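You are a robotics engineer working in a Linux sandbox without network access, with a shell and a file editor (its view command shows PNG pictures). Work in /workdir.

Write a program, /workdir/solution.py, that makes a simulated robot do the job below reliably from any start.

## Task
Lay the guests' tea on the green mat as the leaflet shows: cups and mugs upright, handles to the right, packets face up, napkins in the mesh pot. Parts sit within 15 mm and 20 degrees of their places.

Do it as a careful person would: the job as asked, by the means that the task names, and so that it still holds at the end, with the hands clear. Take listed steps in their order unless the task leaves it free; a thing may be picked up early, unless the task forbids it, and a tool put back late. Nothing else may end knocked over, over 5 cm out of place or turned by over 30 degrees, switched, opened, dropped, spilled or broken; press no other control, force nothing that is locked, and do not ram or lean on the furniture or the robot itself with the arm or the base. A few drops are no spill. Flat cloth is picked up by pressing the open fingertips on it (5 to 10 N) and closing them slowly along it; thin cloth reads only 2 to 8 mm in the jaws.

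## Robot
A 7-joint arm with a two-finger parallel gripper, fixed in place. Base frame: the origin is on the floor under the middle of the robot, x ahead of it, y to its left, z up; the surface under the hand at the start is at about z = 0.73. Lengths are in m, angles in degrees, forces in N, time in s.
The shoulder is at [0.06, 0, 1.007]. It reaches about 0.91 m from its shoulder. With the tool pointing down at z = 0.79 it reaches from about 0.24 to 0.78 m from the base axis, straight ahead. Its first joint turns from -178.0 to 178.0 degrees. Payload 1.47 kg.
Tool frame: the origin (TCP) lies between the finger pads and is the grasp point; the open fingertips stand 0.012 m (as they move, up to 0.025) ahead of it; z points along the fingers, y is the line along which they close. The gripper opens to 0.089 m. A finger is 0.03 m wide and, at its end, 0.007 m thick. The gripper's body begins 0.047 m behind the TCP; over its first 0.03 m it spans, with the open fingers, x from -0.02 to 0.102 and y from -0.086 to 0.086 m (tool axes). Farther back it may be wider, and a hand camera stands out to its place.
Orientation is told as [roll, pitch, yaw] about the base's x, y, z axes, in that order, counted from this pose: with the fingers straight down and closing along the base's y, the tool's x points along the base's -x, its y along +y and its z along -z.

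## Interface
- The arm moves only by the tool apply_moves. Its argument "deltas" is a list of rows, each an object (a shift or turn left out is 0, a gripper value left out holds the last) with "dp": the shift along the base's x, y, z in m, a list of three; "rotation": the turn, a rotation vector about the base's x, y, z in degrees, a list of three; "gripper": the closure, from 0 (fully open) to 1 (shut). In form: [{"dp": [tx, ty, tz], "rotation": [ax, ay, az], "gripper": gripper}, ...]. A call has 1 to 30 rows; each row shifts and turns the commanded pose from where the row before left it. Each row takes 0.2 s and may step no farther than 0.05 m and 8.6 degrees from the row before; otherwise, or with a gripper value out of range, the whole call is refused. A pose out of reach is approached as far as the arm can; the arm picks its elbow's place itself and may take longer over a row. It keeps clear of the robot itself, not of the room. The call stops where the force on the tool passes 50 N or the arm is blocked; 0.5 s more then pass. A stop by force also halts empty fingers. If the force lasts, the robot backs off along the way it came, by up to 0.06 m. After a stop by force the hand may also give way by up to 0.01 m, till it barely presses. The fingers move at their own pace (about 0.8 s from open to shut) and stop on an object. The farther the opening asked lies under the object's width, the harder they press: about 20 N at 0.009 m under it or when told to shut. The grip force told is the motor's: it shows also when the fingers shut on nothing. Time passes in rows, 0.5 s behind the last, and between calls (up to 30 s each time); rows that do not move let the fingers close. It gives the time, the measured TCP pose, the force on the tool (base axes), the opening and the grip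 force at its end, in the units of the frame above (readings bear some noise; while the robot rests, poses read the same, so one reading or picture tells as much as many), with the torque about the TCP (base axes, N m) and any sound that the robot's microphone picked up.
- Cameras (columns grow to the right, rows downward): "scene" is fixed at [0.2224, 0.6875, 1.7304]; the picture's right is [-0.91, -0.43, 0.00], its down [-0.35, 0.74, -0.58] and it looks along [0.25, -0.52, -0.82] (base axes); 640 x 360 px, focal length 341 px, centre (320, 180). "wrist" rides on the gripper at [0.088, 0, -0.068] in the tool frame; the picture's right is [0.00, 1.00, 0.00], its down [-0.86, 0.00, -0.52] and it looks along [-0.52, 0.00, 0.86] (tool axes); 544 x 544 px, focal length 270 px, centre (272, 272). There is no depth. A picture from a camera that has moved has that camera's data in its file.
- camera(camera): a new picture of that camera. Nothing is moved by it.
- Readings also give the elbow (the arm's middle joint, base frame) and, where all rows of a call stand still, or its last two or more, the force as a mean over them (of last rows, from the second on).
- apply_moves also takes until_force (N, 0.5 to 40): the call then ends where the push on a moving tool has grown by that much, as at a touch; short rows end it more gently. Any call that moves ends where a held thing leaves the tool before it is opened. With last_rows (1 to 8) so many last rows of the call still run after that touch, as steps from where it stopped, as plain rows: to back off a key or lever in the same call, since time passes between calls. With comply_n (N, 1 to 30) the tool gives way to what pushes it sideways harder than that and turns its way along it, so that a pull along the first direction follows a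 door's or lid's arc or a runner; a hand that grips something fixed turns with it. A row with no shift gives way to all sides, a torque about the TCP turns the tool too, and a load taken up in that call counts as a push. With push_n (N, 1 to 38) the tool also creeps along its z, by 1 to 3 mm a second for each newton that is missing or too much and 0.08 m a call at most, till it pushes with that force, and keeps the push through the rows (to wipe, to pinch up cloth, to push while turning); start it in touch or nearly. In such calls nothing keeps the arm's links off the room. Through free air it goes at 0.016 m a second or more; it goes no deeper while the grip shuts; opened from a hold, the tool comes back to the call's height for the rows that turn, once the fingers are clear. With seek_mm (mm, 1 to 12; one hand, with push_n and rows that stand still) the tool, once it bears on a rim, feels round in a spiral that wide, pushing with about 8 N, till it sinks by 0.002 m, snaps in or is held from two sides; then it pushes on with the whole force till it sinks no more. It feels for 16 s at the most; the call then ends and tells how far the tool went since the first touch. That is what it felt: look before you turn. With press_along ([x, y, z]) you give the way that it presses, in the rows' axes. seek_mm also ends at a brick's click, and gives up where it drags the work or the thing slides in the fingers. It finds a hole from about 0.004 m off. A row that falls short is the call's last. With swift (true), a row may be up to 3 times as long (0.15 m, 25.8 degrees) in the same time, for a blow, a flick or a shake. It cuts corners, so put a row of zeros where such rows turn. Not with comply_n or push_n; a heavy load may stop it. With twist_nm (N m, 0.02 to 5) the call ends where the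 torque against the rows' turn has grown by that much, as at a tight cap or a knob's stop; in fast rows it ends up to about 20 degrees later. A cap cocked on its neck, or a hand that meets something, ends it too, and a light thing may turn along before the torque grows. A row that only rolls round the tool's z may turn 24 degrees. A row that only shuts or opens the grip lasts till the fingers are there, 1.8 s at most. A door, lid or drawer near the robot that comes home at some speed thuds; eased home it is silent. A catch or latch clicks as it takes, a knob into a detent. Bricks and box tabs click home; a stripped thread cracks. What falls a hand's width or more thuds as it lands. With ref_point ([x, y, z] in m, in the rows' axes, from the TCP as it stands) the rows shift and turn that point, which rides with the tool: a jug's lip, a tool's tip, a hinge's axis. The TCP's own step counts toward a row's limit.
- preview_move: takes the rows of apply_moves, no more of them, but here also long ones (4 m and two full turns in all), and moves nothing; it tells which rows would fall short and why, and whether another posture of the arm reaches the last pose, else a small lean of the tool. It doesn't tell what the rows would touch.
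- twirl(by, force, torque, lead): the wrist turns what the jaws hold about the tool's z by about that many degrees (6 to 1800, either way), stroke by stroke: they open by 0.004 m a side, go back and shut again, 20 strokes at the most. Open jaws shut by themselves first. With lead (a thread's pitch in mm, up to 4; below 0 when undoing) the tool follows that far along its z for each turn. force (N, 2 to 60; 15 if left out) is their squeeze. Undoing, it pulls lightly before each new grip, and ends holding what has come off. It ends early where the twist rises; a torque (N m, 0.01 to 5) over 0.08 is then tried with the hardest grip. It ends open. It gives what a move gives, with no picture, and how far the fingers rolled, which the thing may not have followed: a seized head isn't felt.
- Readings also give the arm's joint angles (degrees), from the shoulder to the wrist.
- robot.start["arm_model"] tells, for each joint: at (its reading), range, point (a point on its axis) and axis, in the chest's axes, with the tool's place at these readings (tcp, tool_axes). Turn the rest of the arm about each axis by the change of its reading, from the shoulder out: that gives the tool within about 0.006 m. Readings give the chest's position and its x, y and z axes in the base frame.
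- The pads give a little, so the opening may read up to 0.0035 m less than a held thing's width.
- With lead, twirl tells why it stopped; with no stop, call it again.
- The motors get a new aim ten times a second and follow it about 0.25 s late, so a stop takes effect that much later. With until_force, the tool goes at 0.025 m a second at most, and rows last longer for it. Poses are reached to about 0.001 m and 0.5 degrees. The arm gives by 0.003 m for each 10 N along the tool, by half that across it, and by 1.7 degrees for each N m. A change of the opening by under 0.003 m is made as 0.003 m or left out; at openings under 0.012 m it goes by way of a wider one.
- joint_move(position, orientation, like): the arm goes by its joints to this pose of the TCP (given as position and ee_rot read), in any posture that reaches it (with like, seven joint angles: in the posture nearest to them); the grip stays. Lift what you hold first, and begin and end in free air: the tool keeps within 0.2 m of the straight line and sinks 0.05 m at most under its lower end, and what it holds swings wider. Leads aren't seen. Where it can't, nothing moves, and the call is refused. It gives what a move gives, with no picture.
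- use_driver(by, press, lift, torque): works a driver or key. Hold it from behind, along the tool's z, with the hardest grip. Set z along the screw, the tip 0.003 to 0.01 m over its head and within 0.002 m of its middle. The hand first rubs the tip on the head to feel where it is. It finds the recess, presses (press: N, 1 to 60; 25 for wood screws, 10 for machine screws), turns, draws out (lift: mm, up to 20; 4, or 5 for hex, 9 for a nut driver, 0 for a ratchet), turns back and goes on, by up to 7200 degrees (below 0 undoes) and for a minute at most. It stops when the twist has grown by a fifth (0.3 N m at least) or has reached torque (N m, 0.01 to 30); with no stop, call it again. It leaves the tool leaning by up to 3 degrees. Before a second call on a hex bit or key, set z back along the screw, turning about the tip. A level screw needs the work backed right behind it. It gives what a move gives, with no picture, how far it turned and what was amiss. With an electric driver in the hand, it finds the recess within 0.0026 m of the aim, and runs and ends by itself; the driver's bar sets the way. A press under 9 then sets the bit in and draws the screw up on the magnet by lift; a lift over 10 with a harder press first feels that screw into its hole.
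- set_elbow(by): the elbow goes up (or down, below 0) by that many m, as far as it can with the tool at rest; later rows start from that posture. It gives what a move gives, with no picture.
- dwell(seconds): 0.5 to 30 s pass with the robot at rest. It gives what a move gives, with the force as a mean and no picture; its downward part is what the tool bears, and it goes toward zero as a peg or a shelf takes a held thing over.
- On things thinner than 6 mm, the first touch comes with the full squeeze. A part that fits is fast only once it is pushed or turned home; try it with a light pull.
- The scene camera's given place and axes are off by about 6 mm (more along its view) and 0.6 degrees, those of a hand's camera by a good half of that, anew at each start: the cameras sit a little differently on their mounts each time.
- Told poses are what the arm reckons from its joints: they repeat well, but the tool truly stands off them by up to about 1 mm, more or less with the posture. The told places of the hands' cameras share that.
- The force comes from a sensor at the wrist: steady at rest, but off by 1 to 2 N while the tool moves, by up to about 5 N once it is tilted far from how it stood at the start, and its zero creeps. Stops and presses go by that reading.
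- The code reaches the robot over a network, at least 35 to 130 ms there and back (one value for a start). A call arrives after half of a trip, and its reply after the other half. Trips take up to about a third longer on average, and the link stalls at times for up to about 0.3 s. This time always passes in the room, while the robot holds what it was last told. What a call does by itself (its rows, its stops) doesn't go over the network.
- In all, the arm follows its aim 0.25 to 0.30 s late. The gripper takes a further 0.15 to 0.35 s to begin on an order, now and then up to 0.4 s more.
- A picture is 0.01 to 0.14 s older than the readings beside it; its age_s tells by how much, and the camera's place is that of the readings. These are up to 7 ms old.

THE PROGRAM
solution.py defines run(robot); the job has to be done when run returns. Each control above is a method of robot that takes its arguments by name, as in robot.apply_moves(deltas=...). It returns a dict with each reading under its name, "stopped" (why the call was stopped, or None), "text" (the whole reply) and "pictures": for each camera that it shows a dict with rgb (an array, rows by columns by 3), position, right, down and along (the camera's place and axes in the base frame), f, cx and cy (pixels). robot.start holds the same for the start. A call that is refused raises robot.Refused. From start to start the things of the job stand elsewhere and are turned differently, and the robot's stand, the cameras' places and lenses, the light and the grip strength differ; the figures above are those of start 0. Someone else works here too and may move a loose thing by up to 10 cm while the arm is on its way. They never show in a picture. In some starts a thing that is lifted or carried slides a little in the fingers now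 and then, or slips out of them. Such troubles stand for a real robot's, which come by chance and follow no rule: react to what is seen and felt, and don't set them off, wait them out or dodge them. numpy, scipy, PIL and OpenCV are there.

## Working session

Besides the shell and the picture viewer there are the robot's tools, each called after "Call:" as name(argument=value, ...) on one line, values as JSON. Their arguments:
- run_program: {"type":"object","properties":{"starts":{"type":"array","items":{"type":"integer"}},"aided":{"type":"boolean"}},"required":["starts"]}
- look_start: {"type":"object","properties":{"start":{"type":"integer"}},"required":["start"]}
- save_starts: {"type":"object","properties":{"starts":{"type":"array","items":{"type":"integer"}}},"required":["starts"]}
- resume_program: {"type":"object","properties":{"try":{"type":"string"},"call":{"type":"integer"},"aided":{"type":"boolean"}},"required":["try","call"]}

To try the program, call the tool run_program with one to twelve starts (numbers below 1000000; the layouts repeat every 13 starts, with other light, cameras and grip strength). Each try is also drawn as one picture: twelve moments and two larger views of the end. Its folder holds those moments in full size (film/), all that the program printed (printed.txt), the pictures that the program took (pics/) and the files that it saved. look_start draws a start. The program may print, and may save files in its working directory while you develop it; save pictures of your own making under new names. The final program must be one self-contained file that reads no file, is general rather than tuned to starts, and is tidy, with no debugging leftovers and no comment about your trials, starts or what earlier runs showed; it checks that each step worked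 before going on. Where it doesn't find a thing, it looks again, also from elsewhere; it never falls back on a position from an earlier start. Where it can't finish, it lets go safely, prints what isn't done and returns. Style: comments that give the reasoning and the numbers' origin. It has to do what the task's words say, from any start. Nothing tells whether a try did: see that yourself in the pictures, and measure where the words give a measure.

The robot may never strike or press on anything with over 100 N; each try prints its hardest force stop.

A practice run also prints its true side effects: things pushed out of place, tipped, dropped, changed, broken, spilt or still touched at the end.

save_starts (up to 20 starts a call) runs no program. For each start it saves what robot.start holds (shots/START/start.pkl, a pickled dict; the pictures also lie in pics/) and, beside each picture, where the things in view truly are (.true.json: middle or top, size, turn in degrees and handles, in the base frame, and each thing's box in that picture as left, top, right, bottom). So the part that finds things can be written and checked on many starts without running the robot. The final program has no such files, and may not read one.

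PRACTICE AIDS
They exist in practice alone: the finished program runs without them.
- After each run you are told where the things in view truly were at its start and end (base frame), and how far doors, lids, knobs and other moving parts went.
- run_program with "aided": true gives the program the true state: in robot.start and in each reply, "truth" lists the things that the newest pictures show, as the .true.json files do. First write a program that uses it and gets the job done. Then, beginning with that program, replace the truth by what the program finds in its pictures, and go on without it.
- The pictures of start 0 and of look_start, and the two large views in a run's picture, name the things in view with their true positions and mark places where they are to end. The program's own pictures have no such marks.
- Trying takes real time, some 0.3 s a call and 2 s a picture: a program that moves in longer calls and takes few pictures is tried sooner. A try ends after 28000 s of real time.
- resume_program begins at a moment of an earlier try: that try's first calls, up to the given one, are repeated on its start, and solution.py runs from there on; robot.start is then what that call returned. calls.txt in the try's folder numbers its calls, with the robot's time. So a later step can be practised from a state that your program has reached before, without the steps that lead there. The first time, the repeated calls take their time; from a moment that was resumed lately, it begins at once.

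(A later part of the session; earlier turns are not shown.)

```bash
cd /workdir; cat src/1_geometry.py src/2_arm.py src/4_finding.py
```

```text
"""Lays the guests' tea on the green mat, in the order of the leaflet's steps:
packets, mugs, saucers, cups, spoons, mesh pot, napkins.

The scene camera finds the mat roughly. The hand camera is then calibrated on the mat's
printed lines and finds every part by fitting its outline. Each move is planned against a
model of the hand, the parts, the leaflet and the wall. A part is looked at before it is
gripped and after it is put down, and is taken again if it is not where it belongs.

Lengths are in m and angles in degrees. Poses are 4 x 4 matrices in the base frame. The
mat's frame has x pointing away from the guests and y to their left.
"""
import contextlib
import copy
import itertools

import cv2
import numpy as np
from scipy import ndimage, optimize, sparse
from scipy.spatial.transform import Rotation

X, Y, Z = np.eye(3)


class Mishap(Exception):
    """A move did not work as planned; the caller looks again and retries."""


# ---------------------------------------------------------------------------- geometry

def shift(x=0.0, y=0.0, z=0.0):
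    pose = np.eye(4)
    pose[:3, 3] = x, y, z
    return pose


def turn(axis, angle):
    pose = np.eye(4)
    pose[:3, :3] = cv2.Rodrigues(np.radians(angle) * np.asarray(axis, float))[0]
    return pose


def nudge(values):
    """The pose change made of three shifts and a rotation vector."""
    return shift(*values[:3]) @ turn(values[3:6], 1.0)


def inverse(pose):
    return np.linalg.inv(pose)


def apply(pose, points):
    """Points (n, 3) carried by one pose, or by each of a stack of poses."""
    return np.asarray(points) @ np.swapaxes(pose[..., :3, :3], -1, -2) + pose[..., None, :3, 3]


def carried(poses, balls):
    """Balls (x, y, z, radius) carried by each of the poses."""
    return np.concatenate([apply(poses, balls[:, :3]), np.tile(balls[:, 3:], (len(poses), 1, 1))], axis=2)


def norm(vectors):
    return np.linalg.norm(vectors, axis=-1)


def unit(vectors):
    return vectors / (norm(vectors)[..., None] + 1e-12)


def wrap(angle):
    return (angle + 180.0) % 360.0 - 180.0


def bearing(vector):
    return np.degrees(np.arctan2(vector[..., 1], vector[..., 0]))


def angle_between(pose, other):
    cosine = (np.trace(pose[:3, :3].T @ other[:3, :3]) - 1) / 2
    return np.degrees(np.arccos(np.clip(cosine, -1, 1)))


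def unlikeness(pose, other):
    """How much two poses differ, with a degree counted as a millimetre."""
    return norm((pose - other)[:3, 3]) + angle_between(pose, other) / 1000


def apart(pose, other):
    """The distance between two poses as seen from above."""
    return norm(pose[:2, 3] - other[:2, 3])


def cheapest(costs, count):
    """The indices of the least costs, without the infinite ones."""
    return [index for index in np.argsort(costs)[:count] if np.isfinite(costs[index])]


def circle(radius, z=0.0, count=48):
    angles = np.linspace(0, 2 * np.pi, count, endpoint=False)
    return np.column_stack([radius * np.cos(angles), radius * np.sin(angles), np.full(count, z)])


def polygon(corners, spacing):
    """Points along a closed polygon, and the direction of the side that each lies on."""
    corners = np.asarray(corners, float)
    points, tangents = [], []
    for start, end in zip(corners, np.roll(corners, -1, axis=0)):
        count = max(1, int(norm(end - start) / spacing))
        points += [start + (end - start) * (k + 0.5) / count for k in range(count)]
        tangents += [unit(end - start)] * count
    return np.array(points), np.array(tangents)


def rectangle(half_x, half_y, z=0.0):
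    return np.array([[half_x, half_y, z], [-half_x, half_y, z],
                     [-half_x, -half_y, z], [half_x, -half_y, z]])


class Solid:
    """A box (three half sizes) or a cylinder along z (radius and half height)."""

    def __init__(self, pose, *half):
        self.pose, self.half = pose, np.array(half)
        self.reach = norm(self.half)

    def moved(self, pose):
        return Solid(pose @ self.pose, *self.half)

    def distance(self, points):
        """Signed distance of the points from the surface, below zero inside."""
        local = np.abs((points - self.pose[:3, 3]) @ self.pose[:3, :3])
        if len(self.half) == 2:
            local = np.stack([np.hypot(local[..., 0], local[..., 1]), local[..., 2]], axis=-1)
        over = local - self.half
        return norm(np.maximum(over, 0)) + np.minimum(over.max(axis=-1), 0)

    def hides(self, eye, points):
        """Which of the points the solid hides from the eye."""
        start = (eye - self.pose[:3, 3]) @ self.pose[:3, :3]
        ray = (points - eye) @ self.pose[:3, :3] + 1e-12
        flat = slice(0, 3) if len(self.half) == 3 else slice(2, 3)
        half = self.half if len(self.half) == 3 else self.half[1:]
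        ends = np.stack([(-half - start[flat]) / ray[..., flat], (half - start[flat]) / ray[..., flat]])
        enter, leave = ends.min(axis=0).max(axis=-1), ends.max(axis=0).min(axis=-1)
        if len(self.half) == 2:
            square = (ray[..., :2] ** 2).sum(axis=-1)
            middle = -(ray[..., :2] @ start[:2]) / square
            spread = middle ** 2 - (start[:2] @ start[:2] - self.half[0] ** 2) / square
            spread = np.where(spread > 0, np.sqrt(np.abs(spread)), -1.0)
            enter, leave = np.maximum(enter, middle - spread), np.minimum(leave, middle + spread)
        return (enter < leave) & (enter < 1) & (leave > 0)


# ---------------------------------------------------------------------------- the arm

OPEN = 0.089
DOWN = turn(X, 180)             # fingers down, with the camera's side of the hand toward +x
TOLD_ZERO = turn(Y, 180)        # the pose from which the robot counts its orientation
CAMERA_PLACE = np.array([0.088, 0.0, -0.068])


def finger_swing(width):
    """The angle (rad) of the 55 mm links that carry the fingers, as seen in the pictures."""
    return np.arcsin((width / 2 - 0.009) / 0.055)


def finger_reach(width):
    """How far the fingertips stand ahead of the TCP: 12 mm when open, 25 mm when shut."""
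    return 0.055 * np.cos(finger_swing(width)) - 0.030


def hand_at(point, yaw=0.0, tilt=0.0, roll=0.0):
    """A tool pose whose camera side faces yaw. A tilt above zero raises the camera side."""
    return shift(*point) @ turn(Z, yaw) @ DOWN @ turn(Y, tilt) @ turn(X, roll)


def finger_balls(width):
    """Balls (x, y, z, radius) in the tool frame that fill both pads."""
    tip, pad = finger_reach(width), width / 2
    balls = [(x, pad + 0.0035, tip - back, 0.0035) for back in (0.0035, 0.009) for x in (-0.0115, 0, 0.0115)]
    balls += [(x, pad + 0.006, tip - back, 0.006) for back in (0.018, 0.027, 0.036) for x in (-0.009, 0, 0.009)]
    return np.vstack([balls, np.array(balls) * (1, -1, 1, 1)])


def knuckle_balls(width):
    """Balls that fill the links between the pads and the gripper's body."""
    tip, pad = finger_reach(width), width / 2
    balls = [(x, pad + out, tip - back, 0.008)
             for out, back in ((0.009, 0.046), (0.017, 0.054), (0.026, 0.061)) for x in (-0.005, 0.005)]
    root = np.array([0, 0.035, -0.091])
    bend = root + turn(X, np.degrees(finger_swing(OPEN) - finger_swing(width)))[:3, :3] @ (0, 0.044, 0.019)
    pivot = np.array([0, pad + 0.026, tip - 0.061])
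    balls += [(*point, 0.007) for point in (bend, (bend + pivot) / 2, (2 * bend + root) / 3)]
    return np.vstack([balls, np.array(balls) * (1, -1, 1, 1)])


# The gripper's body, the flange, the camera on its strut and the plug opposite it.
BODY_BALLS = np.array(
    [(x, y, -0.058, 0.011) for x in (-0.017, 0, 0.017) for y in np.linspace(-0.04, 0.04, 5)]
    + [(0, y, -0.085, 0.034) for y in (-0.02, 0, 0.02)] + [(0, y, -0.122, 0.039) for y in (-0.015, 0.015)]
    + [(0, 0, z, 0.043) for z in (-0.155, -0.185, -0.215)] + [(0, 0, -0.255, 0.052)]
    + [(0.094, 0, -0.080, 0.022), (0.062, 0, -0.105, 0.014), (-0.045, 0, -0.102, 0.022)])


class Kinematics:
    """The arm's model from robot.start, solved for many poses at once."""

    def __init__(self, start):
        model = start["arm_model"]
        chest = np.eye(4)
        chest[:3, :3], chest[:3, 3] = np.transpose(start["chest axes"]), start["chest position"]
        self.zero = np.array(model["at"])
        # 6 degrees in reserve, since the arm's own choice of elbow differs a little from ours.
        self.low, self.high = np.transpose(model["range"]) + np.array([[6.0], [-6.0]])
        self.points = apply(chest, model["point"])
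        self.axes = unit(np.array(model["axis"]) @ chest[:3, :3].T)
        self.tool = np.eye(4)
        self.tool[:3, :3], self.tool[:3, 3] = np.transpose(model["tool_axes"]), model["tcp"]
        self.tool = chest @ self.tool
        self.shoulder = self.points[1]

    def forward(self, joints):
        """The tool's poses, with a point on each joint's axis and that axis."""
        chain = np.tile(np.eye(4), (len(joints), 1, 1))
        points, axes = [], []
        for point, axis, angle in zip(self.points, self.axes, np.radians(joints - self.zero).T):
            points.append(chain[:, :3, :3] @ point + chain[:, :3, 3])
            axes.append(chain[:, :3, :3] @ axis)
            link = np.tile(np.eye(4), (len(joints), 1, 1))
            link[:, :3, :3] = Rotation.from_rotvec(angle[:, None] * axis).as_matrix()
            link[:, :3, 3] = point - link[:, :3, :3] @ point
            chain = chain @ link
        return chain @ self.tool, np.stack(points, axis=1), np.stack(axes, axis=1)

    def refine(self, poses, joints, rounds):
        """Damped least squares that draws the elbow upright. Gives the joints and which hit."""
        for _ in range(rounds):
            tools, points, axes = self.forward(joints)
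            twist = Rotation.from_matrix(poses[:, :3, :3] @ np.swapaxes(tools[:, :3, :3], 1, 2)).as_rotvec()
            error = np.hstack([poses[:, :3, 3] - tools[:, :3, 3], 0.25 * twist])
            rates = np.concatenate([np.cross(axes, tools[:, None, :3, 3] - points), 0.25 * axes], axis=2)
            pull = np.zeros_like(joints)
            pull[:, 2] = -0.1 * np.radians(joints[:, 2])
            rest = error - np.einsum("nji,nj->ni", rates, pull)
            solved = np.linalg.solve(np.swapaxes(rates, 1, 2) @ rates + 1e-4 * np.eye(6), rest[..., None])
            step = np.degrees(pull + (rates @ solved)[..., 0])
            step *= np.minimum(1, 20 / (np.abs(step).max(axis=1, keepdims=True) + 1e-9))
            joints = np.clip(joints + step, self.low, self.high)
        return joints, norm(error) < 0.001

    def solve(self, poses):
        """Joints in the plain posture: the elbow up, the arm swung toward the wrist."""
        joints = np.tile([0.0, 0, 0, 100, 0, 78, 0], (len(poses), 1))
        joints[:, 0] = bearing(poses[:, :3, 3] - 0.2 * poses[:, :3, 2] - self.shoulder)
        joints[:, 6] = wrap(joints[:, 0] - yaw_of(poses))
        joints, hit = self.refine(poses, np.clip(joints, self.low, self.high), 22)
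        # A nearly straight elbow is slow and soft, a forearm rolled far over is a dead end, and
        # at a nearly straight wrist the arm flips into other postures.
        return joints, hit & (joints[:, 3] > 27) & (np.abs(joints[:, 4]) < 115) & (joints[:, 5] > 20)

    @staticmethod
    def unwound(joints):
        """The same posture, without the half turn that the first and third joint may have made against each other."""
        if abs(joints[2]) < 90:
            return joints
        return np.r_[wrap(joints[0] + 180), -joints[1], wrap(joints[2] + 180), joints[3:]]

    def wrist_balls(self, joints):
        """Balls (n, m, 4) that fill the wrist's housing and the forearm."""
        _, points, axes = self.forward(joints)
        wrist = points[:, 5]
        centres = [wrist + 0.035 * axes[:, 5], wrist - 0.035 * axes[:, 5]]
        centres += [wrist - back * axes[:, 4] for back in (0.0, 0.06, 0.12, 0.18, 0.24)]
        radii = np.tile([[0.05]] * 2 + [[0.06]] * 5, (len(joints), 1, 1))
        return np.concatenate([np.stack(centres, axis=1), radii], axis=2)


def yaw_of(poses):
    """Where the camera side of a tool pose faces, once its lean is taken out."""
    return np.degrees(np.arctan2(poses[..., 1, 0] + poses[..., 0, 1], poses[..., 0, 0] - poses[..., 1, 1]))


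def blend(start, end, spin=None, count=1, step=0.02):
    """At least count poses from start to end, at most a step and 7 degrees apart.

    The hand turns about z by spin, or else the short way round, while its lean changes evenly.
    """
    yaws = yaw_of(start), yaw_of(end)
    spin = wrap(yaws[1] - yaws[0]) if spin is None else spin
    leans = [Rotation.from_matrix((turn(Z, -yaw) @ pose @ DOWN)[:3, :3]).as_rotvec(degrees=True)
             for yaw, pose in zip(yaws, (start, end))]
    way = end[:3, 3] - start[:3, 3]
    count = max(count, int(max(norm(way) / step, (abs(spin) + norm(leans[1] - leans[0])) / 7)) + 1)
    return np.array([shift(*(start[:3, 3] + part * way)) @ turn(Z, yaws[0] + part * spin)
                     @ turn(leans[0] + part * (leans[1] - leans[0]), 1.0) @ DOWN
                     for part in np.arange(1, count + 1) / count])


class Arm:
    """Sends moves, and keeps the commanded pose, from which the robot counts its rows."""

    def __init__(self, robot):
        self.robot = robot
        self.kinematics = Kinematics(robot.start)
        self._read(robot.start)
        self.aim = self.pose

    def _read(self, reply):
        self.pose = shift(*reply["position"])
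        self.pose[:3, :3] = Rotation.from_euler("xyz", reply["ee_rot"], degrees=True).as_matrix()
        self.pose = self.pose @ TOLD_ZERO
        self.joints = np.array(reply["joint angles"])
        self.width, self.squeeze = reply["grip_width"], reply["grasp_force"]
        if reply["stopped"]:
            self.aim = self.pose
        return reply["stopped"]

    def _call(self, control, **arguments):
        try:
            return self._read(control(**arguments))
        except self.robot.Refused as refusal:
            self.aim = self.pose
            raise Mishap(f"the robot refused a move ({refusal})") from refusal

    def follow(self, poses, touch=None):
        """Goes through the poses, one row each. With touch (N) it ends at a contact.

        Returns why the robot stopped, or None.
        """
        options = {} if touch is None else {"until_force": touch}
        for stretch in np.array_split(poses, -(-len(poses) // (30 if touch else 12))):
            rows = []
            for pose in stretch:
                rotation = Rotation.from_matrix(pose[:3, :3] @ self.aim[:3, :3].T).as_rotvec(degrees=True)
                rows.append({"dp": (pose[:3, 3] - self.aim[:3, 3]).tolist(), "rotation": rotation.tolist()})
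                self.aim = pose
            stopped = self._call(self.robot.apply_moves, deltas=rows, **options)
            # On long moves the elbow drifts sideways, which the plans do not foresee.
            if not stopped and touch is None and abs(self.joints[2]) > 15:
                stopped = self._call(self.robot.set_elbow, by=0.3)
            if stopped:
                return stopped
        # Poses are reached to about 1 mm and 0.5 degrees, so far more means that it fell short.
        if norm(self.pose[:3, 3] - self.aim[:3, 3]) > 0.006 or angle_between(self.pose, self.aim) > 3:
            self.aim = self.pose
            return "it fell short"
        return None

    def go(self, pose, touch=None):
        return self.follow(blend(self.aim, pose), touch)

    def drag(self, way, force):
        """Shifts the hand slowly by a level way while it presses down with the force, and lifts it off."""
        rows = [{"dp": [0, 0, 0]}] * 4 + [{"dp": (way / 26).tolist()}] * 26
        self._call(self.robot.apply_moves, deltas=rows, push_n=force, press_along=[0, 0, -1])
        self._call(self.robot.apply_moves, deltas=[{"dp": [0, 0, 0.01]}] * 2)
        self.aim = self.pose

    def grip(self, width):
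        closure = float(np.clip(1 - width / OPEN, 0, 1))
        self._call(self.robot.apply_moves, deltas=[{"gripper": closure}])

    def change_posture(self, pose):
        """Goes to the pose by the joints, into the plain posture. Only for free air."""
        joints, _ = self.kinematics.solve(pose[None])
        angles = Rotation.from_matrix((pose @ inverse(TOLD_ZERO))[:3, :3]).as_euler("xyz", degrees=True)
        self._call(self.robot.joint_move, position=pose[:3, 3].tolist(), orientation=angles.tolist(),
                   like=joints[0].tolist())
        self.aim = self.pose



# ---------------------------------------------------------------------------- finding things

# Colours as ranges (low, high), from pictures of the things in light and in shade.
WHITE = (-1.15, -0.06, -0.05), (0.6, 0.07, 0.10)
SHADED_WHITE = (-3.0, -0.08, -0.08), (0.6, 0.09, 0.16)
BLACK = (-4.0, -0.15, -0.15), (-1.5, 0.30, 0.22)
MESH = (-4.0, -0.15, -0.15), (-1.3, 0.18, 0.18)
WOOD = (-1.9, 0.27, 0.12), (-0.9, 0.40, 0.33)
BRASS = (-1.6, 0.05, 0.58), (0.0, 0.36, 1.5)
GREEN = (-1.6, -0.52, 0.10), (-0.7, -0.28, 0.27)
BAND_BLUE = (-2.3, -0.70, -1.0), (-0.4, 0.02, -0.14)


def likeness(colours, wanted):
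    """1 within the wanted range, falling to 0 a little outside."""
    excess = np.maximum(np.float32(wanted[0]) - colours, colours - np.float32(wanted[1]))
    return np.clip(1 - (excess / np.float32((0.25, 0.05, 0.05))).max(axis=-1), 0, 1)


class Mark:
    """Something to be seen on a thing: n groups of k probes (k, n, 3) in its frame, and a test of their colours."""

    def __init__(self, probes, test):
        self.probes, self.test = np.array(probes, float), test

    def score(self, shots, poses):
        """How well the mark shows, from 0 to 1, with the thing at each of the poses."""
        points = apply(poses, self.probes.reshape(-1, 3))
        answers = np.hstack([self.test(shot.sample(points).reshape(len(poses), *self.probes.shape)) for shot in shots])
        # A third of it may be out of sight for free.
        return np.nansum(answers, axis=1) / np.maximum(np.isfinite(answers).sum(axis=1), 0.67 * self.probes.shape[1])


def patch(points, colour):
    """Points of a given colour."""
    return Mark([points], lambda colours: likeness(colours[:, 0], colour))


def trace(points, colour):
    """Points of which at least one has a given colour."""
    return Mark(points[:, None], lambda colours: likeness(colours, colour).max(axis=1))


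def contrast(inner, outer, step):
    """All the inner probes stand out from all the outer ones; step is a clear difference in colour."""
    weights = np.float32(step / (step @ step))

    def test(colours):
        values = colours @ weights
        return np.tanh(np.maximum(values[:, :len(inner)].min(axis=1) - values[:, len(inner):].max(axis=1), 0))

    return Mark([*inner, *outer], test)


def even(points, others):
    """Pairs of points that are equally light, as on one flat face."""
    return Mark([points, others], lambda colours: 1 - ramp(np.abs((colours[:, 0] - colours[:, 1]) @ LIGHT), 0.05, 0.15))


def edge(line, step, gap=0.0018):
    """An outline, running anticlockwise, whose inside stands out from its outside."""
    points, outward = line[0], unit(np.cross(line[1], Z))
    return contrast([points - gap * outward], [points + gap * outward], step)


def border(line, gap=0.0018):
    """An outline across which the colour changes either way, and more than it does along it."""
    points, along, outward = line[0], gap * line[1], gap * unit(np.cross(line[1], Z))

    def test(colours):
        over, beside = (norm((colours[:, k] - colours[:, k + 1]) * np.float32((1, 2, 2))) for k in (0, 2))
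        return np.tanh(np.maximum(over - beside, 0) / 0.05)

    return Mark([points - outward, points + outward, points - along - outward, points + along - outward], test)


def ridge(line, step, gap, inner=(0,)):
    """A line that stands out from what lies on both sides of it, at each of the inner offsets."""
    points, across = line[0], unit(np.cross(line[1], Z))
    return contrast([points + off * across for off in inner], [points - gap * across, points + gap * across], step)


def ring(radius, z, count=24):
    points = circle(radius, z, count)
    return points, unit(np.cross(Z, points))


def arch(radius, x, z):
    """A line over the top of a cylinder that lies along x with its axis at z."""
    angles = np.radians(np.linspace(-55, 55, 9))
    return np.column_stack([np.full(9, x), radius * np.sin(angles), z + radius * np.cos(angles)]), np.tile(Y, (9, 1))


def upright_poses(points, yaws):
    poses = np.tile(np.eye(4), (len(points), 1, 1))
    poses[:, :3, :3] = Rotation.from_rotvec(np.outer(yaws, Z), degrees=True).as_matrix()
    poses[:, :3, 3] = points
    return poses


def rate(marks, shots, poses):
    """The geometric mean of the marks' scores, so that none may be missing."""
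    return np.exp(np.mean([np.log(mark.score(shots, poses) + 0.01) for mark in marks], axis=0))


def polish(shape, shots, pose, marks=None):
    """Climbs from a pose to the one near it that fits the marks best. Returns its score and that pose."""
    steps = np.array(list(itertools.product((0, -1, 1), (0, -1, 1), (0, -1, 1) if shape.marks else (0,))))
    for size in (2, 1, 0.5, 0.25):
        for _ in range(6):
            poses = pose @ upright_poses(0.001 * size * steps * (1, 1, 0), 1.5 * size * steps[:, 2])
            scores = rate(marks or shape.round_marks + shape.marks, shots, poses)
            pose = poses[scores.argmax()]
            if scores.argmax() == 0:
                break
    return scores.max(), pose


def search(shape, shots, points, yaws=range(0, 360, 6)):
    """Tries the shape at the points (3 mm apart) and turns. Gives (score, pose), best first.

    Marks that look alike from all sides thin out the points before the turns are tried.
    """
    def sift(poses, scores, marks):
        for mark in marks:
            if len(poses):
                answers = mark.score(shots, poses)
                poses, scores = poses[answers > 0.15], (scores * answers)[answers > 0.15]
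        best = np.argsort(-scores)[:1500]
        return poses[best], scores[best]

    poses, scores = sift(upright_poses(points, np.zeros(len(points))), np.ones(len(points)), shape.round_marks)
    if shape.marks:
        turns = np.array([turn(Z, yaw) for yaw in yaws])
        poses, _ = sift((poses[:, None] @ turns).reshape(-1, 4, 4), np.repeat(scores, len(turns)), shape.marks)
    found = []
    while len(poses) and len(found) < 6:
        found.append(polish(shape, shots, poses[0]))
        poses = poses[norm(poses[:, :3, 3] - poses[0, :3, 3]) > 0.02]
    return sorted(found, key=lambda item: -item[0])
```

```bash
cd /workdir; ls runs 2>/dev/null | tail -30; ls; cat dev/l.sh; cat dev/drop.py; cat dev/hooks.py
```

```text
017_start34
017_start36
017_start38
018_start13
018_start16
018_start17
019_start13
019_start17
020_start39
020_start40
020_start41
020_start42
020_start43
020_start44
020_start45
020_start46
020_start47
020_start48
020_start49
020_start51
021_start52
021_start53
021_start54
021_start55
021_start56
021_start57
021_start58
021_start59
021_start61
021_start63
__pycache__
build.sh
core.py
dev
mont.py
pics
runs
shots
solution.py
src
start0
view
#!/bin/bash
# l.sh [run-prefix] [pattern]: compact log
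d=$(ls -d /workdir/runs/$1* | tail -1)
sed -E "s/np.float64//g; s/, /,/g" $d/log.txt | grep -E "${2:-.}" | cut -c1-${3:-190}
_rng=np.random.default_rng(int(_time.time()*1000)%100000+__import__('os').getpid())
_drive=Job.drive
def _d(s,path):
    if s.held and len(path)>3 and _rng.random()<DROP:
        k=int(_rng.integers(2,len(path))); _drive(s,path[:k]); g=s.held[1]
        say('DROP',s.held[0].name,k,len(path),_uv(s,s.arm.pose@inverse(s.held[2])))
        s.arm.grip(min(OPEN,g.width+.012)); s.arm.grip(max(0,g.width-.015))
        raise Mishap('forced drop')
    _drive(s,path)
Job.drive=_d
DROP=.2
_print=print
def print(*a): say('PRINT',*a); _print(*a)
def _ix(p,sh): return (p.shapes+[sh]).index(sh)
_NAMES={'mug':'banded mug','cup':'banded cup','saucer':'banded saucer','spoon':'brass spoon','pot':'small mesh pot','napkins':'napkin bundle'}
def _true(job,part,near=None):
    n=_NAMES.get(part.name,part.name.replace(' packet',' snack packet')); near=part.pose[:3,3] if near is None else near
    c=[t for t in job.robot.truth or [] if t['name']==n]
    return min(c,key=lambda t:norm(np.array(t['centre'])[:2]-near[:2])) if c else None
def _cmp(job,part):
    t=_true(job,part)
    if t is None: return ''
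    y=t['yaw']+(90 if 'packet' in part.name or 'napkin' in part.name else 0); c=np.array(t['centre'],float)
    if part.name in('cup','mug') and t['tilt']%180<20: c[:2]-=np.array([np.cos(np.radians(y)),np.sin(np.radians(y))])*(t['size'][0]-.058)/2
    k=360/part.shape.period
    return 'ERR %s dyaw %.0f tilt %s foot %.3f'%(np.round(1000*(part.pose[:2,3]-c[:2]),1),wrap(k*(bearing(part.pose[:,0])-y))/k if k<3 else 0,t['tilt'],t['foot_top_z'][0])
def _uv(job,p): q=inverse(job.room.mat)@p; return '(%.3f %.3f %.3f %.0f)'%(*q[:3,3],bearing(q[:,0]))
def _hook(cls,name,before=None,after=None):
    if not hasattr(cls,name): return
    f=getattr(cls,name)
    def g(s,*a,**k):
        if before: before(s,*a,**k)
        t=_time.process_time(); r=f(s,*a,**k); _T[name]=_T.get(name,0)+_time.process_time()-t
        if after: after(s,r,*a,**k)
        return r
    setattr(cls,name,g)
_T={}
def _tag(t): return lambda s,*a,**k:setattr(s.robot,'tag',t+(' '+a[0].name if a and isinstance(a[0],Part) else ''))
_hook(Job,'survey',_tag('survey'),lambda s,r:[say('FOUND',p.name,p.pose is not None and (_uv(s,p.pose),_ix(p,p.shape))) for p in s.room.parts]+[say('FIX',[_uv(s,f.pose) for f in s.room.fixtures[2:]])])
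_hook(Job,'hunt',_tag('hunt'),lambda s,r,p:setattr(s.robot,'tag','look '+p.name))
_hook(Job,'look',_tag('look'),lambda s,r,p,*a,**k:say('LOOK',p.name,_ix(p,p.shape),_uv(s,p.pose),_cmp(s,p)))
_hook(Job,'finds',None,lambda s,r,p,*a,**k:s.robot.tag!='survey' and say('  finds',[(round(float(x[0]),2),_ix(p,x[1]),_uv(s,x[2])) for x in r][:4]))
_hook(Job,'fetch',lambda s,p,g,h:(_tag('fetch')(s,p),say('FETCH',p.name,np.round(h[:3,3],3),'yaw %.0f lean %.0f'%(yaw_of(h),np.degrees(np.arccos(-h[2,2]))))))
_hook(Job,'deliver',lambda s,t,*a,**k:say('DELIVER',_uv(s,t)))
for _n in('strain','route','views','transfer','free_spots'): _hook(Planner,_n)
_hook(Room,'note')
_hook(Job,'recover',lambda s:print('mishap',s.robot.tag,'|',str(__import__('sys').exc_info()[1])[:60]))
_hook(Job,'still_there',None,lambda s,r,p,*a:r or say('NOT THERE',p.name))
_hook(Job,'draw_near',None,lambda s,r,p:say('DRAW',p.name,r))
_hook(Job,'view',lambda s,pt,d,p=None,*a:p is None and setattr(s.robot,'tag','final'))
_touch=Job.touch
def _t(s,goal,force):
    if s.held and DEV_PICS: s.robot.tag='held '+s.held[0].name; s.robot.note=dict(hand=s.held[2],shape=(s.held[0].shapes+[s.held[0].shape]).index(s.held[0].shape)); s.picture()
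    return _touch(s,goal,force)
Job.touch=_t
def _sz(s,p,g,h):
    if DEV_PICS: s.robot.tag='at '+p.name; s.robot.note=dict(hand=h,shape=(p.shapes+[p.shape]).index(p.shape)); s.picture()
_hook(Job,'seize',_sz)
_shoot=Job.picture
def _p(s): s.robot.cal=(s.room.mat if s.room else None,s.mounting,s.tint); return _shoot(s)
Job.picture=_p
DEV_PICS=False
_run=run
def run(robot):
    R=Rec(robot)
    try: _run(R)
    except Exception: say(_tb.format_exc()); _print(_tb.format_exc()[-600:])
    say('CPU',{k:round(v,1) for k,v in _T.items()},round(_time.process_time()))
_hook(Job,'face_down',None,lambda s,r,p,sh:say('FACE',r,round(float(rim_light(sh,p.pose)),2)))
_hook(Room,'move_mat',None,lambda s,r,m:say('MAT MOVED',np.round(m[:3,3],4),round(bearing(m[:,0]),1)))
_hook(Arm,'change_posture',lambda s,p:say('POSTURE',s.joints.round()))
```

```bash
cd /workdir; dev/l.sh 021_start57 'FOUND|LOOK|DELIVER|PRINT|DRAW|DROP|FACE|MAT|POSTURE|mishap' 150 | cut -c1-130
```

```text
POSTURE [  53.  -18.  -35.  113.  -11.   83. -159.]
FOUND orange packet ('(0.055 -0.341 -0.004 4)',0)
FOUND purple packet ('(0.060 -0.443 -0.004 -6)',0)
FOUND blue packet ('(0.077 -0.259 -0.004 1)',0)
FOUND mug ('(0.009 0.300 -0.004 171)',1)
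FOUND mug ('(0.022 0.394 -0.004 179)',1)
FOUND saucer ('(-0.102 -0.265 -0.004 -0)',0)
FOUND saucer ('(-0.120 -0.421 -0.004 -0)',0)
FOUND cup ('(-0.103 0.315 -0.004 169)',1)
FOUND cup ('(-0.089 0.409 -0.004 175)',1)
FOUND spoon ('(0.129 0.190 0.000 -150)',0)
FOUND spoon ('(0.337 0.360 -0.004 -106)',0)
FOUND pot ('(0.150 0.283 -0.004 -0)',0)
FOUND napkins ('(0.249 -0.359 -0.004 -113)',1)
LOOK orange packet 0 (0.055 -0.342 -0.004 4) ERR [-0.9 -0.2] dyaw 0 tilt 0 foot 0.730
DELIVER (0.082 0.075 0.000 0)
LOOK orange packet 0 (0.082 0.074 0.000 4) ERR [-0.6 -1.5] dyaw 4 tilt 0 foot 0.734
LOOK purple packet 0 (0.059 -0.443 -0.004 -6) ERR [-0.6  0.1] dyaw 1 tilt 0 foot 0.730
DELIVER (0.082 -0.000 0.000 0)
LOOK purple packet 0 (0.081 0.001 0.000 -1) ERR [-0.4  0.3] dyaw -0 tilt 0 foot 0.734
LOOK blue packet 0 (0.074 -0.259 -0.004 1) ERR [-0.9  0. ] dyaw 1 tilt 0 foot 0.730
DELIVER (0.082 -0.075 0.000 0)
LOOK blue packet 0 (0.083 -0.075 0.000 1) ERR [-1.3  0.5] dyaw 1 tilt 0 foot 0.734
LOOK mug 1 (0.007 0.303 -0.004 169) ERR [0.1 1.2] dyaw 0 tilt 180 foot 0.734
DELIVER (-0.065 0.163 0.000 -30)
LOOK mug 1 (-0.065 0.164 0.000 -32) ERR [0.5 1.6] dyaw -3 tilt 180 foot 0.734
DELIVER (-0.034 0.145 0.029 -30)
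DELIVER (-0.040 0.149 0.036 -147)
DROP mug 26 34 (-0.047 0.152 0.078 -30)
PRINT mishap fetch mug | forced drop
LOOK mug 0 (-0.084 0.174 0.000 135) ERR [-0.2 -0.2] dyaw -1 tilt 0 foot 0.734
DELIVER (0.085 -0.152 0.000 -90)
DROP mug 15 36 (-0.074 0.005 0.045 46)
PRINT mishap fetch mug | forced drop
LOOK mug 0 (-0.076 0.002 0.000 49) ERR [-0.9 -0.9] dyaw 2 tilt 0 foot 0.734
DELIVER (0.085 -0.152 0.000 -90)
LOOK mug 0 (0.084 -0.154 0.000 -92) ERR [-0.9 -0.7] dyaw 0 tilt 0 foot 0.734
FACE False 0.36
LOOK spoon 0 (0.128 0.187 0.000 -150) ERR [-1.1 -0.3] dyaw 0 tilt 0 foot 0.734
DELIVER (0.127 -0.317 -0.004 -135)
DROP spoon 35 40 (0.066 -0.286 0.020 -136)
PRINT mishap fetch spoon | forced drop
LOOK mug 1 (0.022 0.395 -0.004 -180) ERR [0.1 0.3] dyaw 3 tilt 180 foot 0.734
DELIVER (-0.065 0.139 0.000 120)
LOOK mug 1 (-0.065 0.138 0.000 120) ERR [-0.  -0.7] dyaw 2 tilt 180 foot 0.734
DELIVER (-0.107 0.170 0.029 120)
DELIVER (-0.104 0.164 0.036 3)
DROP mug 2 34 (-0.089 0.139 0.046 120)
PRINT mishap fetch mug | forced drop
LOOK mug 2 (-0.105 0.160 0.000 119) ERR [-15.4  20.8] dyaw 91 tilt 90 foot 0.728
DELIVER (-0.056 0.138 0.062 123)
DROP mug 33 49 (-0.016 0.135 0.094 -39)
PRINT mishap fetch mug | forced drop
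LOOK mug 0 (-0.059 0.166 0.000 158) ERR [-1.  -0.6] dyaw -1 tilt 0 foot 0.734
DELIVER (0.085 0.166 0.000 -90)
DROP mug 7 20 (-0.019 0.166 0.047 -171)
PRINT mishap fetch mug | forced drop
LOOK saucer 0 (-0.101 -0.265 -0.004 -0) ERR [-0.   0.6] dyaw 0 tilt 0 foot 0.730
DELIVER (-0.075 0.141 0.000 -30)
PRINT mishap fetch saucer | it met something on the way down
DELIVER (-0.101 -0.265 -0.004 -0)
LOOK saucer 0 (-0.100 -0.264 -0.004 -0) ERR [ 0.5 -0.2] dyaw 0 tilt 0 foot 0.730
DELIVER (-0.075 0.141 0.000 -30)
PRINT mishap fetch saucer | it met something on the way down
DELIVER (-0.100 -0.264 -0.004 -0)
LOOK saucer 0 (-0.100 -0.264 -0.004 -0) ERR [-0.5 -0.2] dyaw 0 tilt 0 foot 0.730
DELIVER (-0.075 0.141 0.000 75)
PRINT mishap fetch saucer | it met something on the way down
DELIVER (-0.100 -0.264 -0.004 -0)
LOOK saucer 0 (-0.097 -0.261 -0.004 -0) ERR [-0.   0.1] dyaw 0 tilt 0 foot 0.730
DELIVER (-0.075 0.141 0.000 -15)
PRINT mishap fetch saucer | it met something on the way down
DELIVER (-0.097 -0.261 -0.004 -0)
LOOK saucer 0 (-0.119 -0.420 -0.004 -0) ERR [0.7 0.2] dyaw 0 tilt 0 foot 0.730
DELIVER (-0.075 -0.105 0.000 45)
LOOK saucer 0 (-0.076 -0.105 0.000 -0) ERR [-0.5  0.3] dyaw 0 tilt 0 foot 0.734
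LOOK cup 1 (-0.100 0.317 -0.004 171) ERR [ 0.6 -0.1] dyaw 2 tilt 180 foot 0.734
DELIVER (-0.038 -0.401 0.025 -150)
DELIVER (-0.042 -0.403 0.027 93)
LOOK cup 0 (-0.022 -0.390 -0.004 43) ERR [-0.7 -0.5] dyaw -2 tilt 0 foot 0.730
DELIVER (-0.076 -0.105 0.005 -90)
LOOK cup 0 (-0.077 -0.107 0.005 -87) ERR [-0.4 -0.9] dyaw 1 tilt 0 foot 0.738
FACE False 0.46
LOOK spoon 0 (0.069 -0.281 -0.004 -136) ERR [-1.6 -1.2] dyaw 1 tilt 0 foot 0.730
DELIVER (-0.076 -0.178 0.000 0)
FACE False 0.29
LOOK spoon 0 (-0.076 -0.178 0.000 1) ERR [ 1.3 -0.4] dyaw 1 tilt 0 foot 0.734
FACE False 0.17
LOOK spoon 0 (0.337 0.360 -0.004 -107) ERR [ 0.4 -0.3] dyaw 2 tilt 0 foot 0.730
DELIVER (-0.076 0.068 0.000 0)
FACE False 0.24
LOOK spoon 0 (-0.075 0.067 0.000 -1) ERR [ 0.4 -0.9] dyaw 1 tilt 0 foot 0.734
LOOK pot 0 (0.227 0.299 -0.004 -0) ERR [-1.  -0.9] dyaw 0 tilt 0 foot 0.730
DELIVER (-0.045 -0.000 0.000 0)
DROP pot 4 23 (0.202 0.272 0.036 -0)
PRINT mishap fetch pot | forced drop
LOOK pot 0 (0.225 0.261 -0.004 -0) ERR [ 0.5 -1.8] dyaw 0 tilt 0 foot 0.730
DELIVER (-0.045 -0.000 0.000 0)
LOOK pot 0 (-0.046 -0.001 0.000 -0) ERR [-1.3 -1. ] dyaw 0 tilt 0 foot 0.734
LOOK napkins 1 (0.249 -0.358 -0.004 -114) ERR [-0.5 -0. ] dyaw 0 tilt 90 foot 0.730
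DELIVER (0.103 -0.317 -0.004 -90)
LOOK napkins 1 (0.102 -0.317 -0.004 90) ERR [-0.6 -0.8] dyaw 1 tilt 90 foot 0.730
DELIVER (-0.055 -0.001 0.063 180)
LOOK napkins 0 (-0.050 -0.003 0.005 -178) ERR [-0.5 -0.3] dyaw 1 tilt 0 foot 0.738
LOOK mug 0 (-0.017 0.167 0.000 -171) ERR [-0.4 -0.4] dyaw -0 tilt 0 foot 0.734
DELIVER (0.085 0.166 0.000 -90)
DROP mug 38 42 (0.075 0.166 0.046 -62)
PRINT mishap fetch mug | forced drop
LOOK mug 0 (0.072 0.168 0.000 -64) ERR [-0.8 -0.6] dyaw -0 tilt 0 foot 0.734
DELIVER (0.085 0.166 0.000 -90)
LOOK mug 0 (0.085 0.166 0.000 -90) ERR [-0.9 -0.7] dyaw 1 tilt 0 foot 0.734
LOOK saucer 0 (-0.098 -0.261 -0.004 -0) ERR [0.5 0.8] dyaw 0 tilt 0 foot 0.730
DELIVER (-0.075 0.141 0.000 105)
LOOK saucer 0 (-0.075 0.138 0.000 -0) ERR [ 0.1 -0.7] dyaw 0 tilt 0 foot 0.734
LOOK cup 1 (-0.086 0.410 -0.004 177) ERR [ 0.8 -1.3] dyaw -1 tilt 180 foot 0.734
DELIVER (-0.038 -0.401 0.025 -150)
DELIVER (-0.042 -0.403 0.027 93)
LOOK cup 0 (-0.022 -0.391 -0.004 44) ERR [-0.6 -1.4] dyaw -1 tilt 0 foot 0.730
DELIVER (-0.075 0.138 0.005 -90)
DROP cup 32 37 (0.039 0.078 0.053 -124)
PRINT mishap fetch cup | forced drop
LOOK cup 0 (-0.077 -0.107 0.000 -86) ERR [ 0.1 -0.3] dyaw 2 tilt 0 foot 0.738
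DELIVER (-0.075 0.138 0.005 -90)
LOOK cup 0 (-0.076 0.137 0.005 -88) ERR [-0.6 -1.2] dyaw 3 tilt 0 foot 0.738
PRINT mishap look cup | it is not to be seen
LOOK cup 2 (-0.029 0.095 0.000 162) ERR [-14.1  16.1] dyaw -89 tilt 88 foot 0.719
DRAW cup False
FACE False 0.03
LOOK spoon 0 (-0.077 0.068 0.000 174) ERR [-2. -0.] dyaw 176 tilt 1 foot 0.734
DRAW spoon False
DRAW spoon False
LOOK napkins 0 (-0.049 -0.002 0.005 180) ERR [0.5 0.9] dyaw -1 tilt 0 foot 0.738
DELIVER (0.055 -0.437 -0.004 180)
PRINT mishap final | it is not to be seen
LOOK cup 2 (-0.028 0.096 0.000 161) ERR [-13.1  16.8] dyaw -90 tilt 88 foot 0.719
DRAW cup False
FACE False 0.06
LOOK spoon 0 (-0.075 0.068 0.000 175) ERR [ 0.5 -0.3] dyaw 176 tilt 1 foot 0.734
DRAW spoon False
DRAW spoon False
PRINT mishap look spoon | no grip on it can be reached
LOOK cup 2 (-0.029 0.095 0.000 162) ERR [-14.3  16.3] dyaw -90 tilt 88 foot 0.719
DRAW cup False
PRINT mishap look cup | no grip on it can be reached
LOOK cup 2 (-0.029 0.095 0.000 162) ERR [-14.4  16. ] dyaw -89 tilt 88 foot 0.719
DRAW cup False
PRINT mishap look cup | no grip on it can be reached
LOOK cup 2 (-0.029 0.094 0.000 160) ERR [-14.3  14.7] dyaw -91 tilt 88 foot 0.719
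DRAW cup False
PRINT mishap look cup | no grip on it can be reached
FACE False 0.03
LOOK spoon 0 (-0.077 0.069 0.000 175) ERR [-1.7  0.4] dyaw 176 tilt 1 foot 0.734
DRAW spoon False
DRAW spoon False
PRINT mishap look spoon | no grip on it can be reached
FACE False 0.05
LOOK spoon 0 (-0.074 0.068 0.000 174) ERR [ 0.7 -0.6] dyaw 176 tilt 1 foot 0.734
DRAW spoon False
PRINT mishap look spoon | no grip on it can be reached
FACE False 0.02
LOOK spoon 0 (-0.074 0.068 0.000 174) ERR [ 1.  -0.4] dyaw 175 tilt 1 foot 0.734
DRAW spoon False
PRINT mishap look spoon | no grip on it can be reached
FACE False -0.03
LOOK spoon 0 (-0.077 0.069 0.000 174) ERR [-1.7  0.1] dyaw 175 tilt 1 foot 0.734
DRAW spoon False
PRINT mishap look spoon | no grip on it can be reached
LOOK napkins 0 (-0.023 -0.009 0.005 -136) ERR [-79.8 427. ] dyaw 43 tilt 0 foot 0.730
PRINT mishap fetch napkins | the jaws did not close on it
LOOK napkins 0 (-0.026 0.011 0.005 156) ERR [-83.2 447.1] dyaw -25 tilt 0 foot 0.730
PRINT mishap fetch napkins | it is no longer where it was
LOOK napkins 0 (-0.059 -0.006 0.005 -108) ERR [-116.   429.6] dyaw 72 tilt 0 foot 0.730
PRINT mishap fetch napkins | the jaws did not close on it
LOOK napkins 0 (-0.038 0.025 0.005 159) ERR [-95.2 460.7] dyaw -22 tilt 0 foot 0.730
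PRINT mishap fetch napkins | it is no longer where it was
PRINT mishap look napkins | it is not to be seen
PRINT mishap final | it is nowhere to be seen
PRINT mishap final | it is nowhere to be seen
PRINT mishap look napkins | it is not to be seen
PRINT mishap look napkins | it is not to be seen
PRINT mishap look napkins | the arm stopped (it fell short)
PRINT mishap look napkins | the arm stopped (it fell short)
PRINT mishap look napkins | the arm stopped (it fell short)
PRINT mishap look napkins | the arm stopped (it fell short)
LOOK cup 2 (-0.028 0.096 0.000 161) ERR [-13.3  16.6] dyaw -91 tilt 88 foot 0.719
DRAW cup False
LOOK napkins 0 (-0.043 0.023 0.005 162) ERR [-100.6  459. ] dyaw -18 tilt 0 foot 0.730
PRINT mishap fetch napkins | it is no longer where it was
LOOK cup 2 (-0.029 0.095 0.000 162) ERR [-14.4  16.2] dyaw -90 tilt 88 foot 0.719
DRAW cup False
PRINT mishap look cup | no grip on it can be reached
LOOK cup 2 (-0.029 0.095 0.000 162) ERR [-14.5  16. ] dyaw -89 tilt 88 foot 0.719
DRAW cup False
PRINT mishap look cup | no grip on it can be reached
LOOK cup 2 (-0.029 0.094 0.000 161) ERR [-14.4  14.9] dyaw -90 tilt 88 foot 0.719
DRAW cup False
PRINT mishap look cup | no grip on it can be reached
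LOOK cup 2 (-0.029 0.094 0.000 162) ERR [-14.  15.] dyaw -90 tilt 88 foot 0.719
DRAW cup False
PRINT mishap look cup | no grip on it can be reached
FACE False 0.04
LOOK spoon 0 (-0.077 0.069 0.000 175) ERR [-1.9  0.3] dyaw 176 tilt 1 foot 0.734
DRAW spoon False
PRINT mishap look spoon | no grip on it can be reached
FACE False 0.02
LOOK spoon 0 (-0.077 0.069 0.000 175) ERR [-2.   0.1] dyaw 176 tilt 1 foot 0.734
DRAW spoon False
PRINT mishap look spoon | no grip on it can be reached
FACE False 0.03
LOOK spoon 0 (-0.077 0.069 0.000 175) ERR [-1.7  0.3] dyaw 176 tilt 1 foot 0.734
DRAW spoon False
PRINT mishap look spoon | no grip on it can be reached
FACE False 0.05
LOOK spoon 0 (-0.075 0.068 0.000 174) ERR [ 0.5 -0.7] dyaw 176 tilt 1 foot 0.734
DRAW spoon False
PRINT mishap look spoon | no grip on it can be reached
LOOK napkins 0 (-0.065 -0.019 0.005 60) ERR [-122.4  416.4] dyaw 60 tilt 0 foot 0.730
PRINT mishap fetch napkins | the jaws did not close on it
PRINT mishap look napkins | it is not to be seen
PRINT mishap look napkins | it is not to be seen
LOOK napkins 0 (-0.037 0.017 0.005 90) ERR [-94.3 452.9] dyaw 89 tilt 0 foot 0.730
PRINT mishap fetch napkins | it is no longer where it was
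LOOK napkins 0 (-0.042 0.019 0.005 95) ERR [-99.5 454.7] dyaw -85 tilt 0 foot 0.730
PRINT mishap fetch napkins | the jaws did not close on it
PRINT mishap look napkins | it is not to be seen
PRINT mishap final | it is nowhere to be seen
PRINT mishap final | it is nowhere to be seen
PRINT mishap look napkins | it is not to be seen
LOOK napkins 0 (-0.068 0.016 0.005 153) ERR [-125.1  451.4] dyaw -28 tilt 0 foot 0.730
PRINT mishap fetch napkins | it is no longer where it was
LOOK napkins 0 (-0.066 -0.006 0.005 -115) ERR [-123.1  429.5] dyaw 64 tilt 0 foot 0.730
PRINT mishap fetch napkins | the jaws did not close on it
LOOK napkins 0 (-0.046 0.025 0.005 -21) ERR [-103.5  460.9] dyaw -21 tilt 0 foot 0.730
PRINT mishap fetch napkins | it is no longer where it was
LOOK napkins 0 (-0.031 0.022 0.005 23) ERR [-88.1 458.2] dyaw 22 tilt 0 foot 0.730
PRINT mishap fetch napkins | it is no longer where it was
LOOK napkins 0 (-0.055 0.024 0.005 117) ERR [-112.1  460.2] dyaw -64 tilt 0 foot 0.730
PRINT mishap fetch napkins | the jaws did not close on it
PRINT Not done: the cup: no grip on it can be reached
PRINT Not done: the spoon: no grip on it can be reached
PRINT Not done: the napkins: the jaws did not close on it
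```

```bash
cd /workdir; dev/l.sh 021_start57 'finds' 200 | grep -E ",0,'\(-0\.0[2-6][0-9] -?0\.0[0-2][0-9] 0\.005" | cut -c1-70 | head -30; echo; for s in 39 40 41 42 43 44 45 46 47 48 49 51; do dev/l.sh 020_start$s '.' 200 | grep -B3 "LOOK napkins 0" | grep finds | cut -c1-110; done
```

```text
  finds [(1.01,0,'(-0.050 -0.003 0.005 -178)'),(0.84,0,'(-0.048 -0.018
  finds [(0.97,0,'(-0.047 0.018 0.005 178)'),(0.9,0,'(-0.047 -0.003 0.
  finds [(0.95,0,'(-0.051 0.018 0.005 -172)')]
  finds [(0.89,0,'(-0.049 -0.005 0.005 11)'),(0.89,0,'(-0.033 0.009 0.
  finds [(0.93,0,'(-0.047 -0.003 0.005 -179)'),(0.87,0,'(-0.037 0.014 
  finds [(0.97,0,'(-0.051 -0.009 0.005 3)'),(0.85,0,'(-0.047 0.022 0.0
  finds [(1.0,0,'(-0.051 0.021 0.005 -174)'),(0.74,0,'(-0.049 -0.003 0
  finds [(0.96,0,'(-0.048 0.012 0.005 -2)'),(0.89,0,'(-0.046 -0.009 0.
  finds [(0.97,0,'(-0.052 0.006 0.005 5)'),(0.83,0,'(-0.067 -0.009 0.0
  finds [(1.01,0,'(-0.049 -0.002 0.005 180)'),(0.85,0,'(-0.052 0.019 0
  finds [(0.63,0,'(-0.031 0.024 0.005 -72)')]
  finds [(0.87,0,'(-0.023 -0.009 0.005 -136)'),(0.83,0,'(-0.047 -0.005
  finds [(0.82,0,'(-0.026 0.011 0.005 156)'),(0.79,0,'(-0.044 0.009 0.
  finds [(0.85,0,'(-0.059 -0.006 0.005 -108)'),(0.83,0,'(-0.044 -0.026
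  finds [(0.87,0,'(-0.038 0.025 0.005 159)'),(0.79,0,'(-0.049 0.008 0.
  finds [(0.64,0,'(-0.050 -0.027 0.005 115)')]
  finds [(0.82,0,'(-0.058 0.023 0.005 103)'),(0.7,0,'(-0.039 0.022 0.0
  finds [(0.64,0,'(-0.053 -0.024 0.005 30)')]
  finds [(0.72,0,'(-0.045 -0.025 0.005 -135)')]
  finds [(0.87,0,'(-0.043 0.023 0.005 159)'),(0.73,0,'(-0.034 0.006 0.
  finds [(0.68,0,'(-0.045 0.025 0.005 99)')]
  finds [(0.64,0,'(-0.050 -0.028 0.005 117)')]
  finds [(0.8,0,'(-0.044 0.025 0.005 43)'),(0.7,0,'(-0.027 0.017 0.005
  finds [(0.79,0,'(-0.044 0.022 0.005 114)')]
  finds [(0.86,0,'(-0.047 -0.014 0.005 -113)'),(0.75,0,'(-0.069 -0.011
  finds [(0.88,0,'(-0.043 0.023 0.005 162)'),(0.69,0,'(-0.044 0.004 0.
  finds [(0.89,0,'(-0.044 -0.023 0.005 -163)'),(0.84,0,'(-0.068 -0.015
  finds [(0.87,0,'(-0.065 -0.019 0.005 60)'),(0.69,0,'(-0.045 -0.025 0
  finds [(0.88,0,'(-0.048 0.024 0.005 158)'),(0.76,0,'(-0.056 0.005 0.
  finds [(0.73,0,'(-0.030 -0.009 0.005 43)')]

  finds [(0.96,0,'(-0.073 -0.105 0.005 -91)')]
  finds [(1.0,0,'(-0.078 0.138 0.005 -87)')]
  finds [(1.01,0,'(-0.045 -0.001 0.005 -180)'),(0.84,0,'(-0.045 -0.019 0.005 3)'),(0.79,0,'(-0.045 0.019 0.005
  finds [(1.01,0,'(-0.044 -0.000 0.005 -180)'),(0.84,0,'(-0.042 0.020 0.005 -4)'),(0.83,0,'(-0.044 -0.017 0.00
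  finds [(1.01,0,'(-0.047 -0.001 0.005 179)'),(0.85,0,'(-0.047 -0.018 0.005 1)'),(0.78,0,'(-0.048 0.019 0.005 
  finds [(1.01,0,'(-0.046 -0.001 0.005 0)'),(0.85,0,'(-0.045 -0.019 0.005 -177)'),(0.82,0,'(-0.044 0.018 0.005
  finds [(1.01,0,'(-0.045 0.000 0.005 2)'),(0.82,0,'(-0.044 0.020 0.005 -6)'),(0.81,0,'(-0.051 -0.024 0.005 -2
  finds [(1.01,0,'(-0.076 0.144 0.005 -92)')]
  finds [(1.01,0,'(-0.044 -0.002 0.005 1)'),(0.84,0,'(-0.045 -0.021 0.005 -6)'),(0.8,0,'(-0.044 0.017 0.005 1)
  finds [(1.01,0,'(-0.045 0.000 0.005 0)'),(0.85,0,'(-0.047 -0.020 0.005 175)'),(0.79,0,'(-0.045 0.019 0.005 -
  finds [(0.96,0,'(-0.073 -0.105 0.005 -86)')]
  finds [(1.01,0,'(-0.046 -0.000 0.005 179)'),(0.81,0,'(-0.047 -0.021 0.005 175)'),(0.81,0,'(-0.047 0.017 0.00
  finds [(1.0,0,'(-0.076 0.134 0.005 -89)')]
  finds [(1.01,0,'(-0.045 0.001 0.005 -180)'),(0.82,0,'(-0.047 0.022 0.005 4)'),(0.82,0,'(-0.047 -0.020 0.005 
  finds [(1.01,0,'(-0.045 0.000 0.005 -180)'),(0.83,0,'(-0.044 -0.019 0.005 -0)'),(0.79,0,'(-0.045 0.021 0.005
  finds [(0.96,0,'(-0.074 -0.106 0.005 -98)')]
  finds [(1.0,0,'(-0.077 0.138 0.005 -91)')]
```

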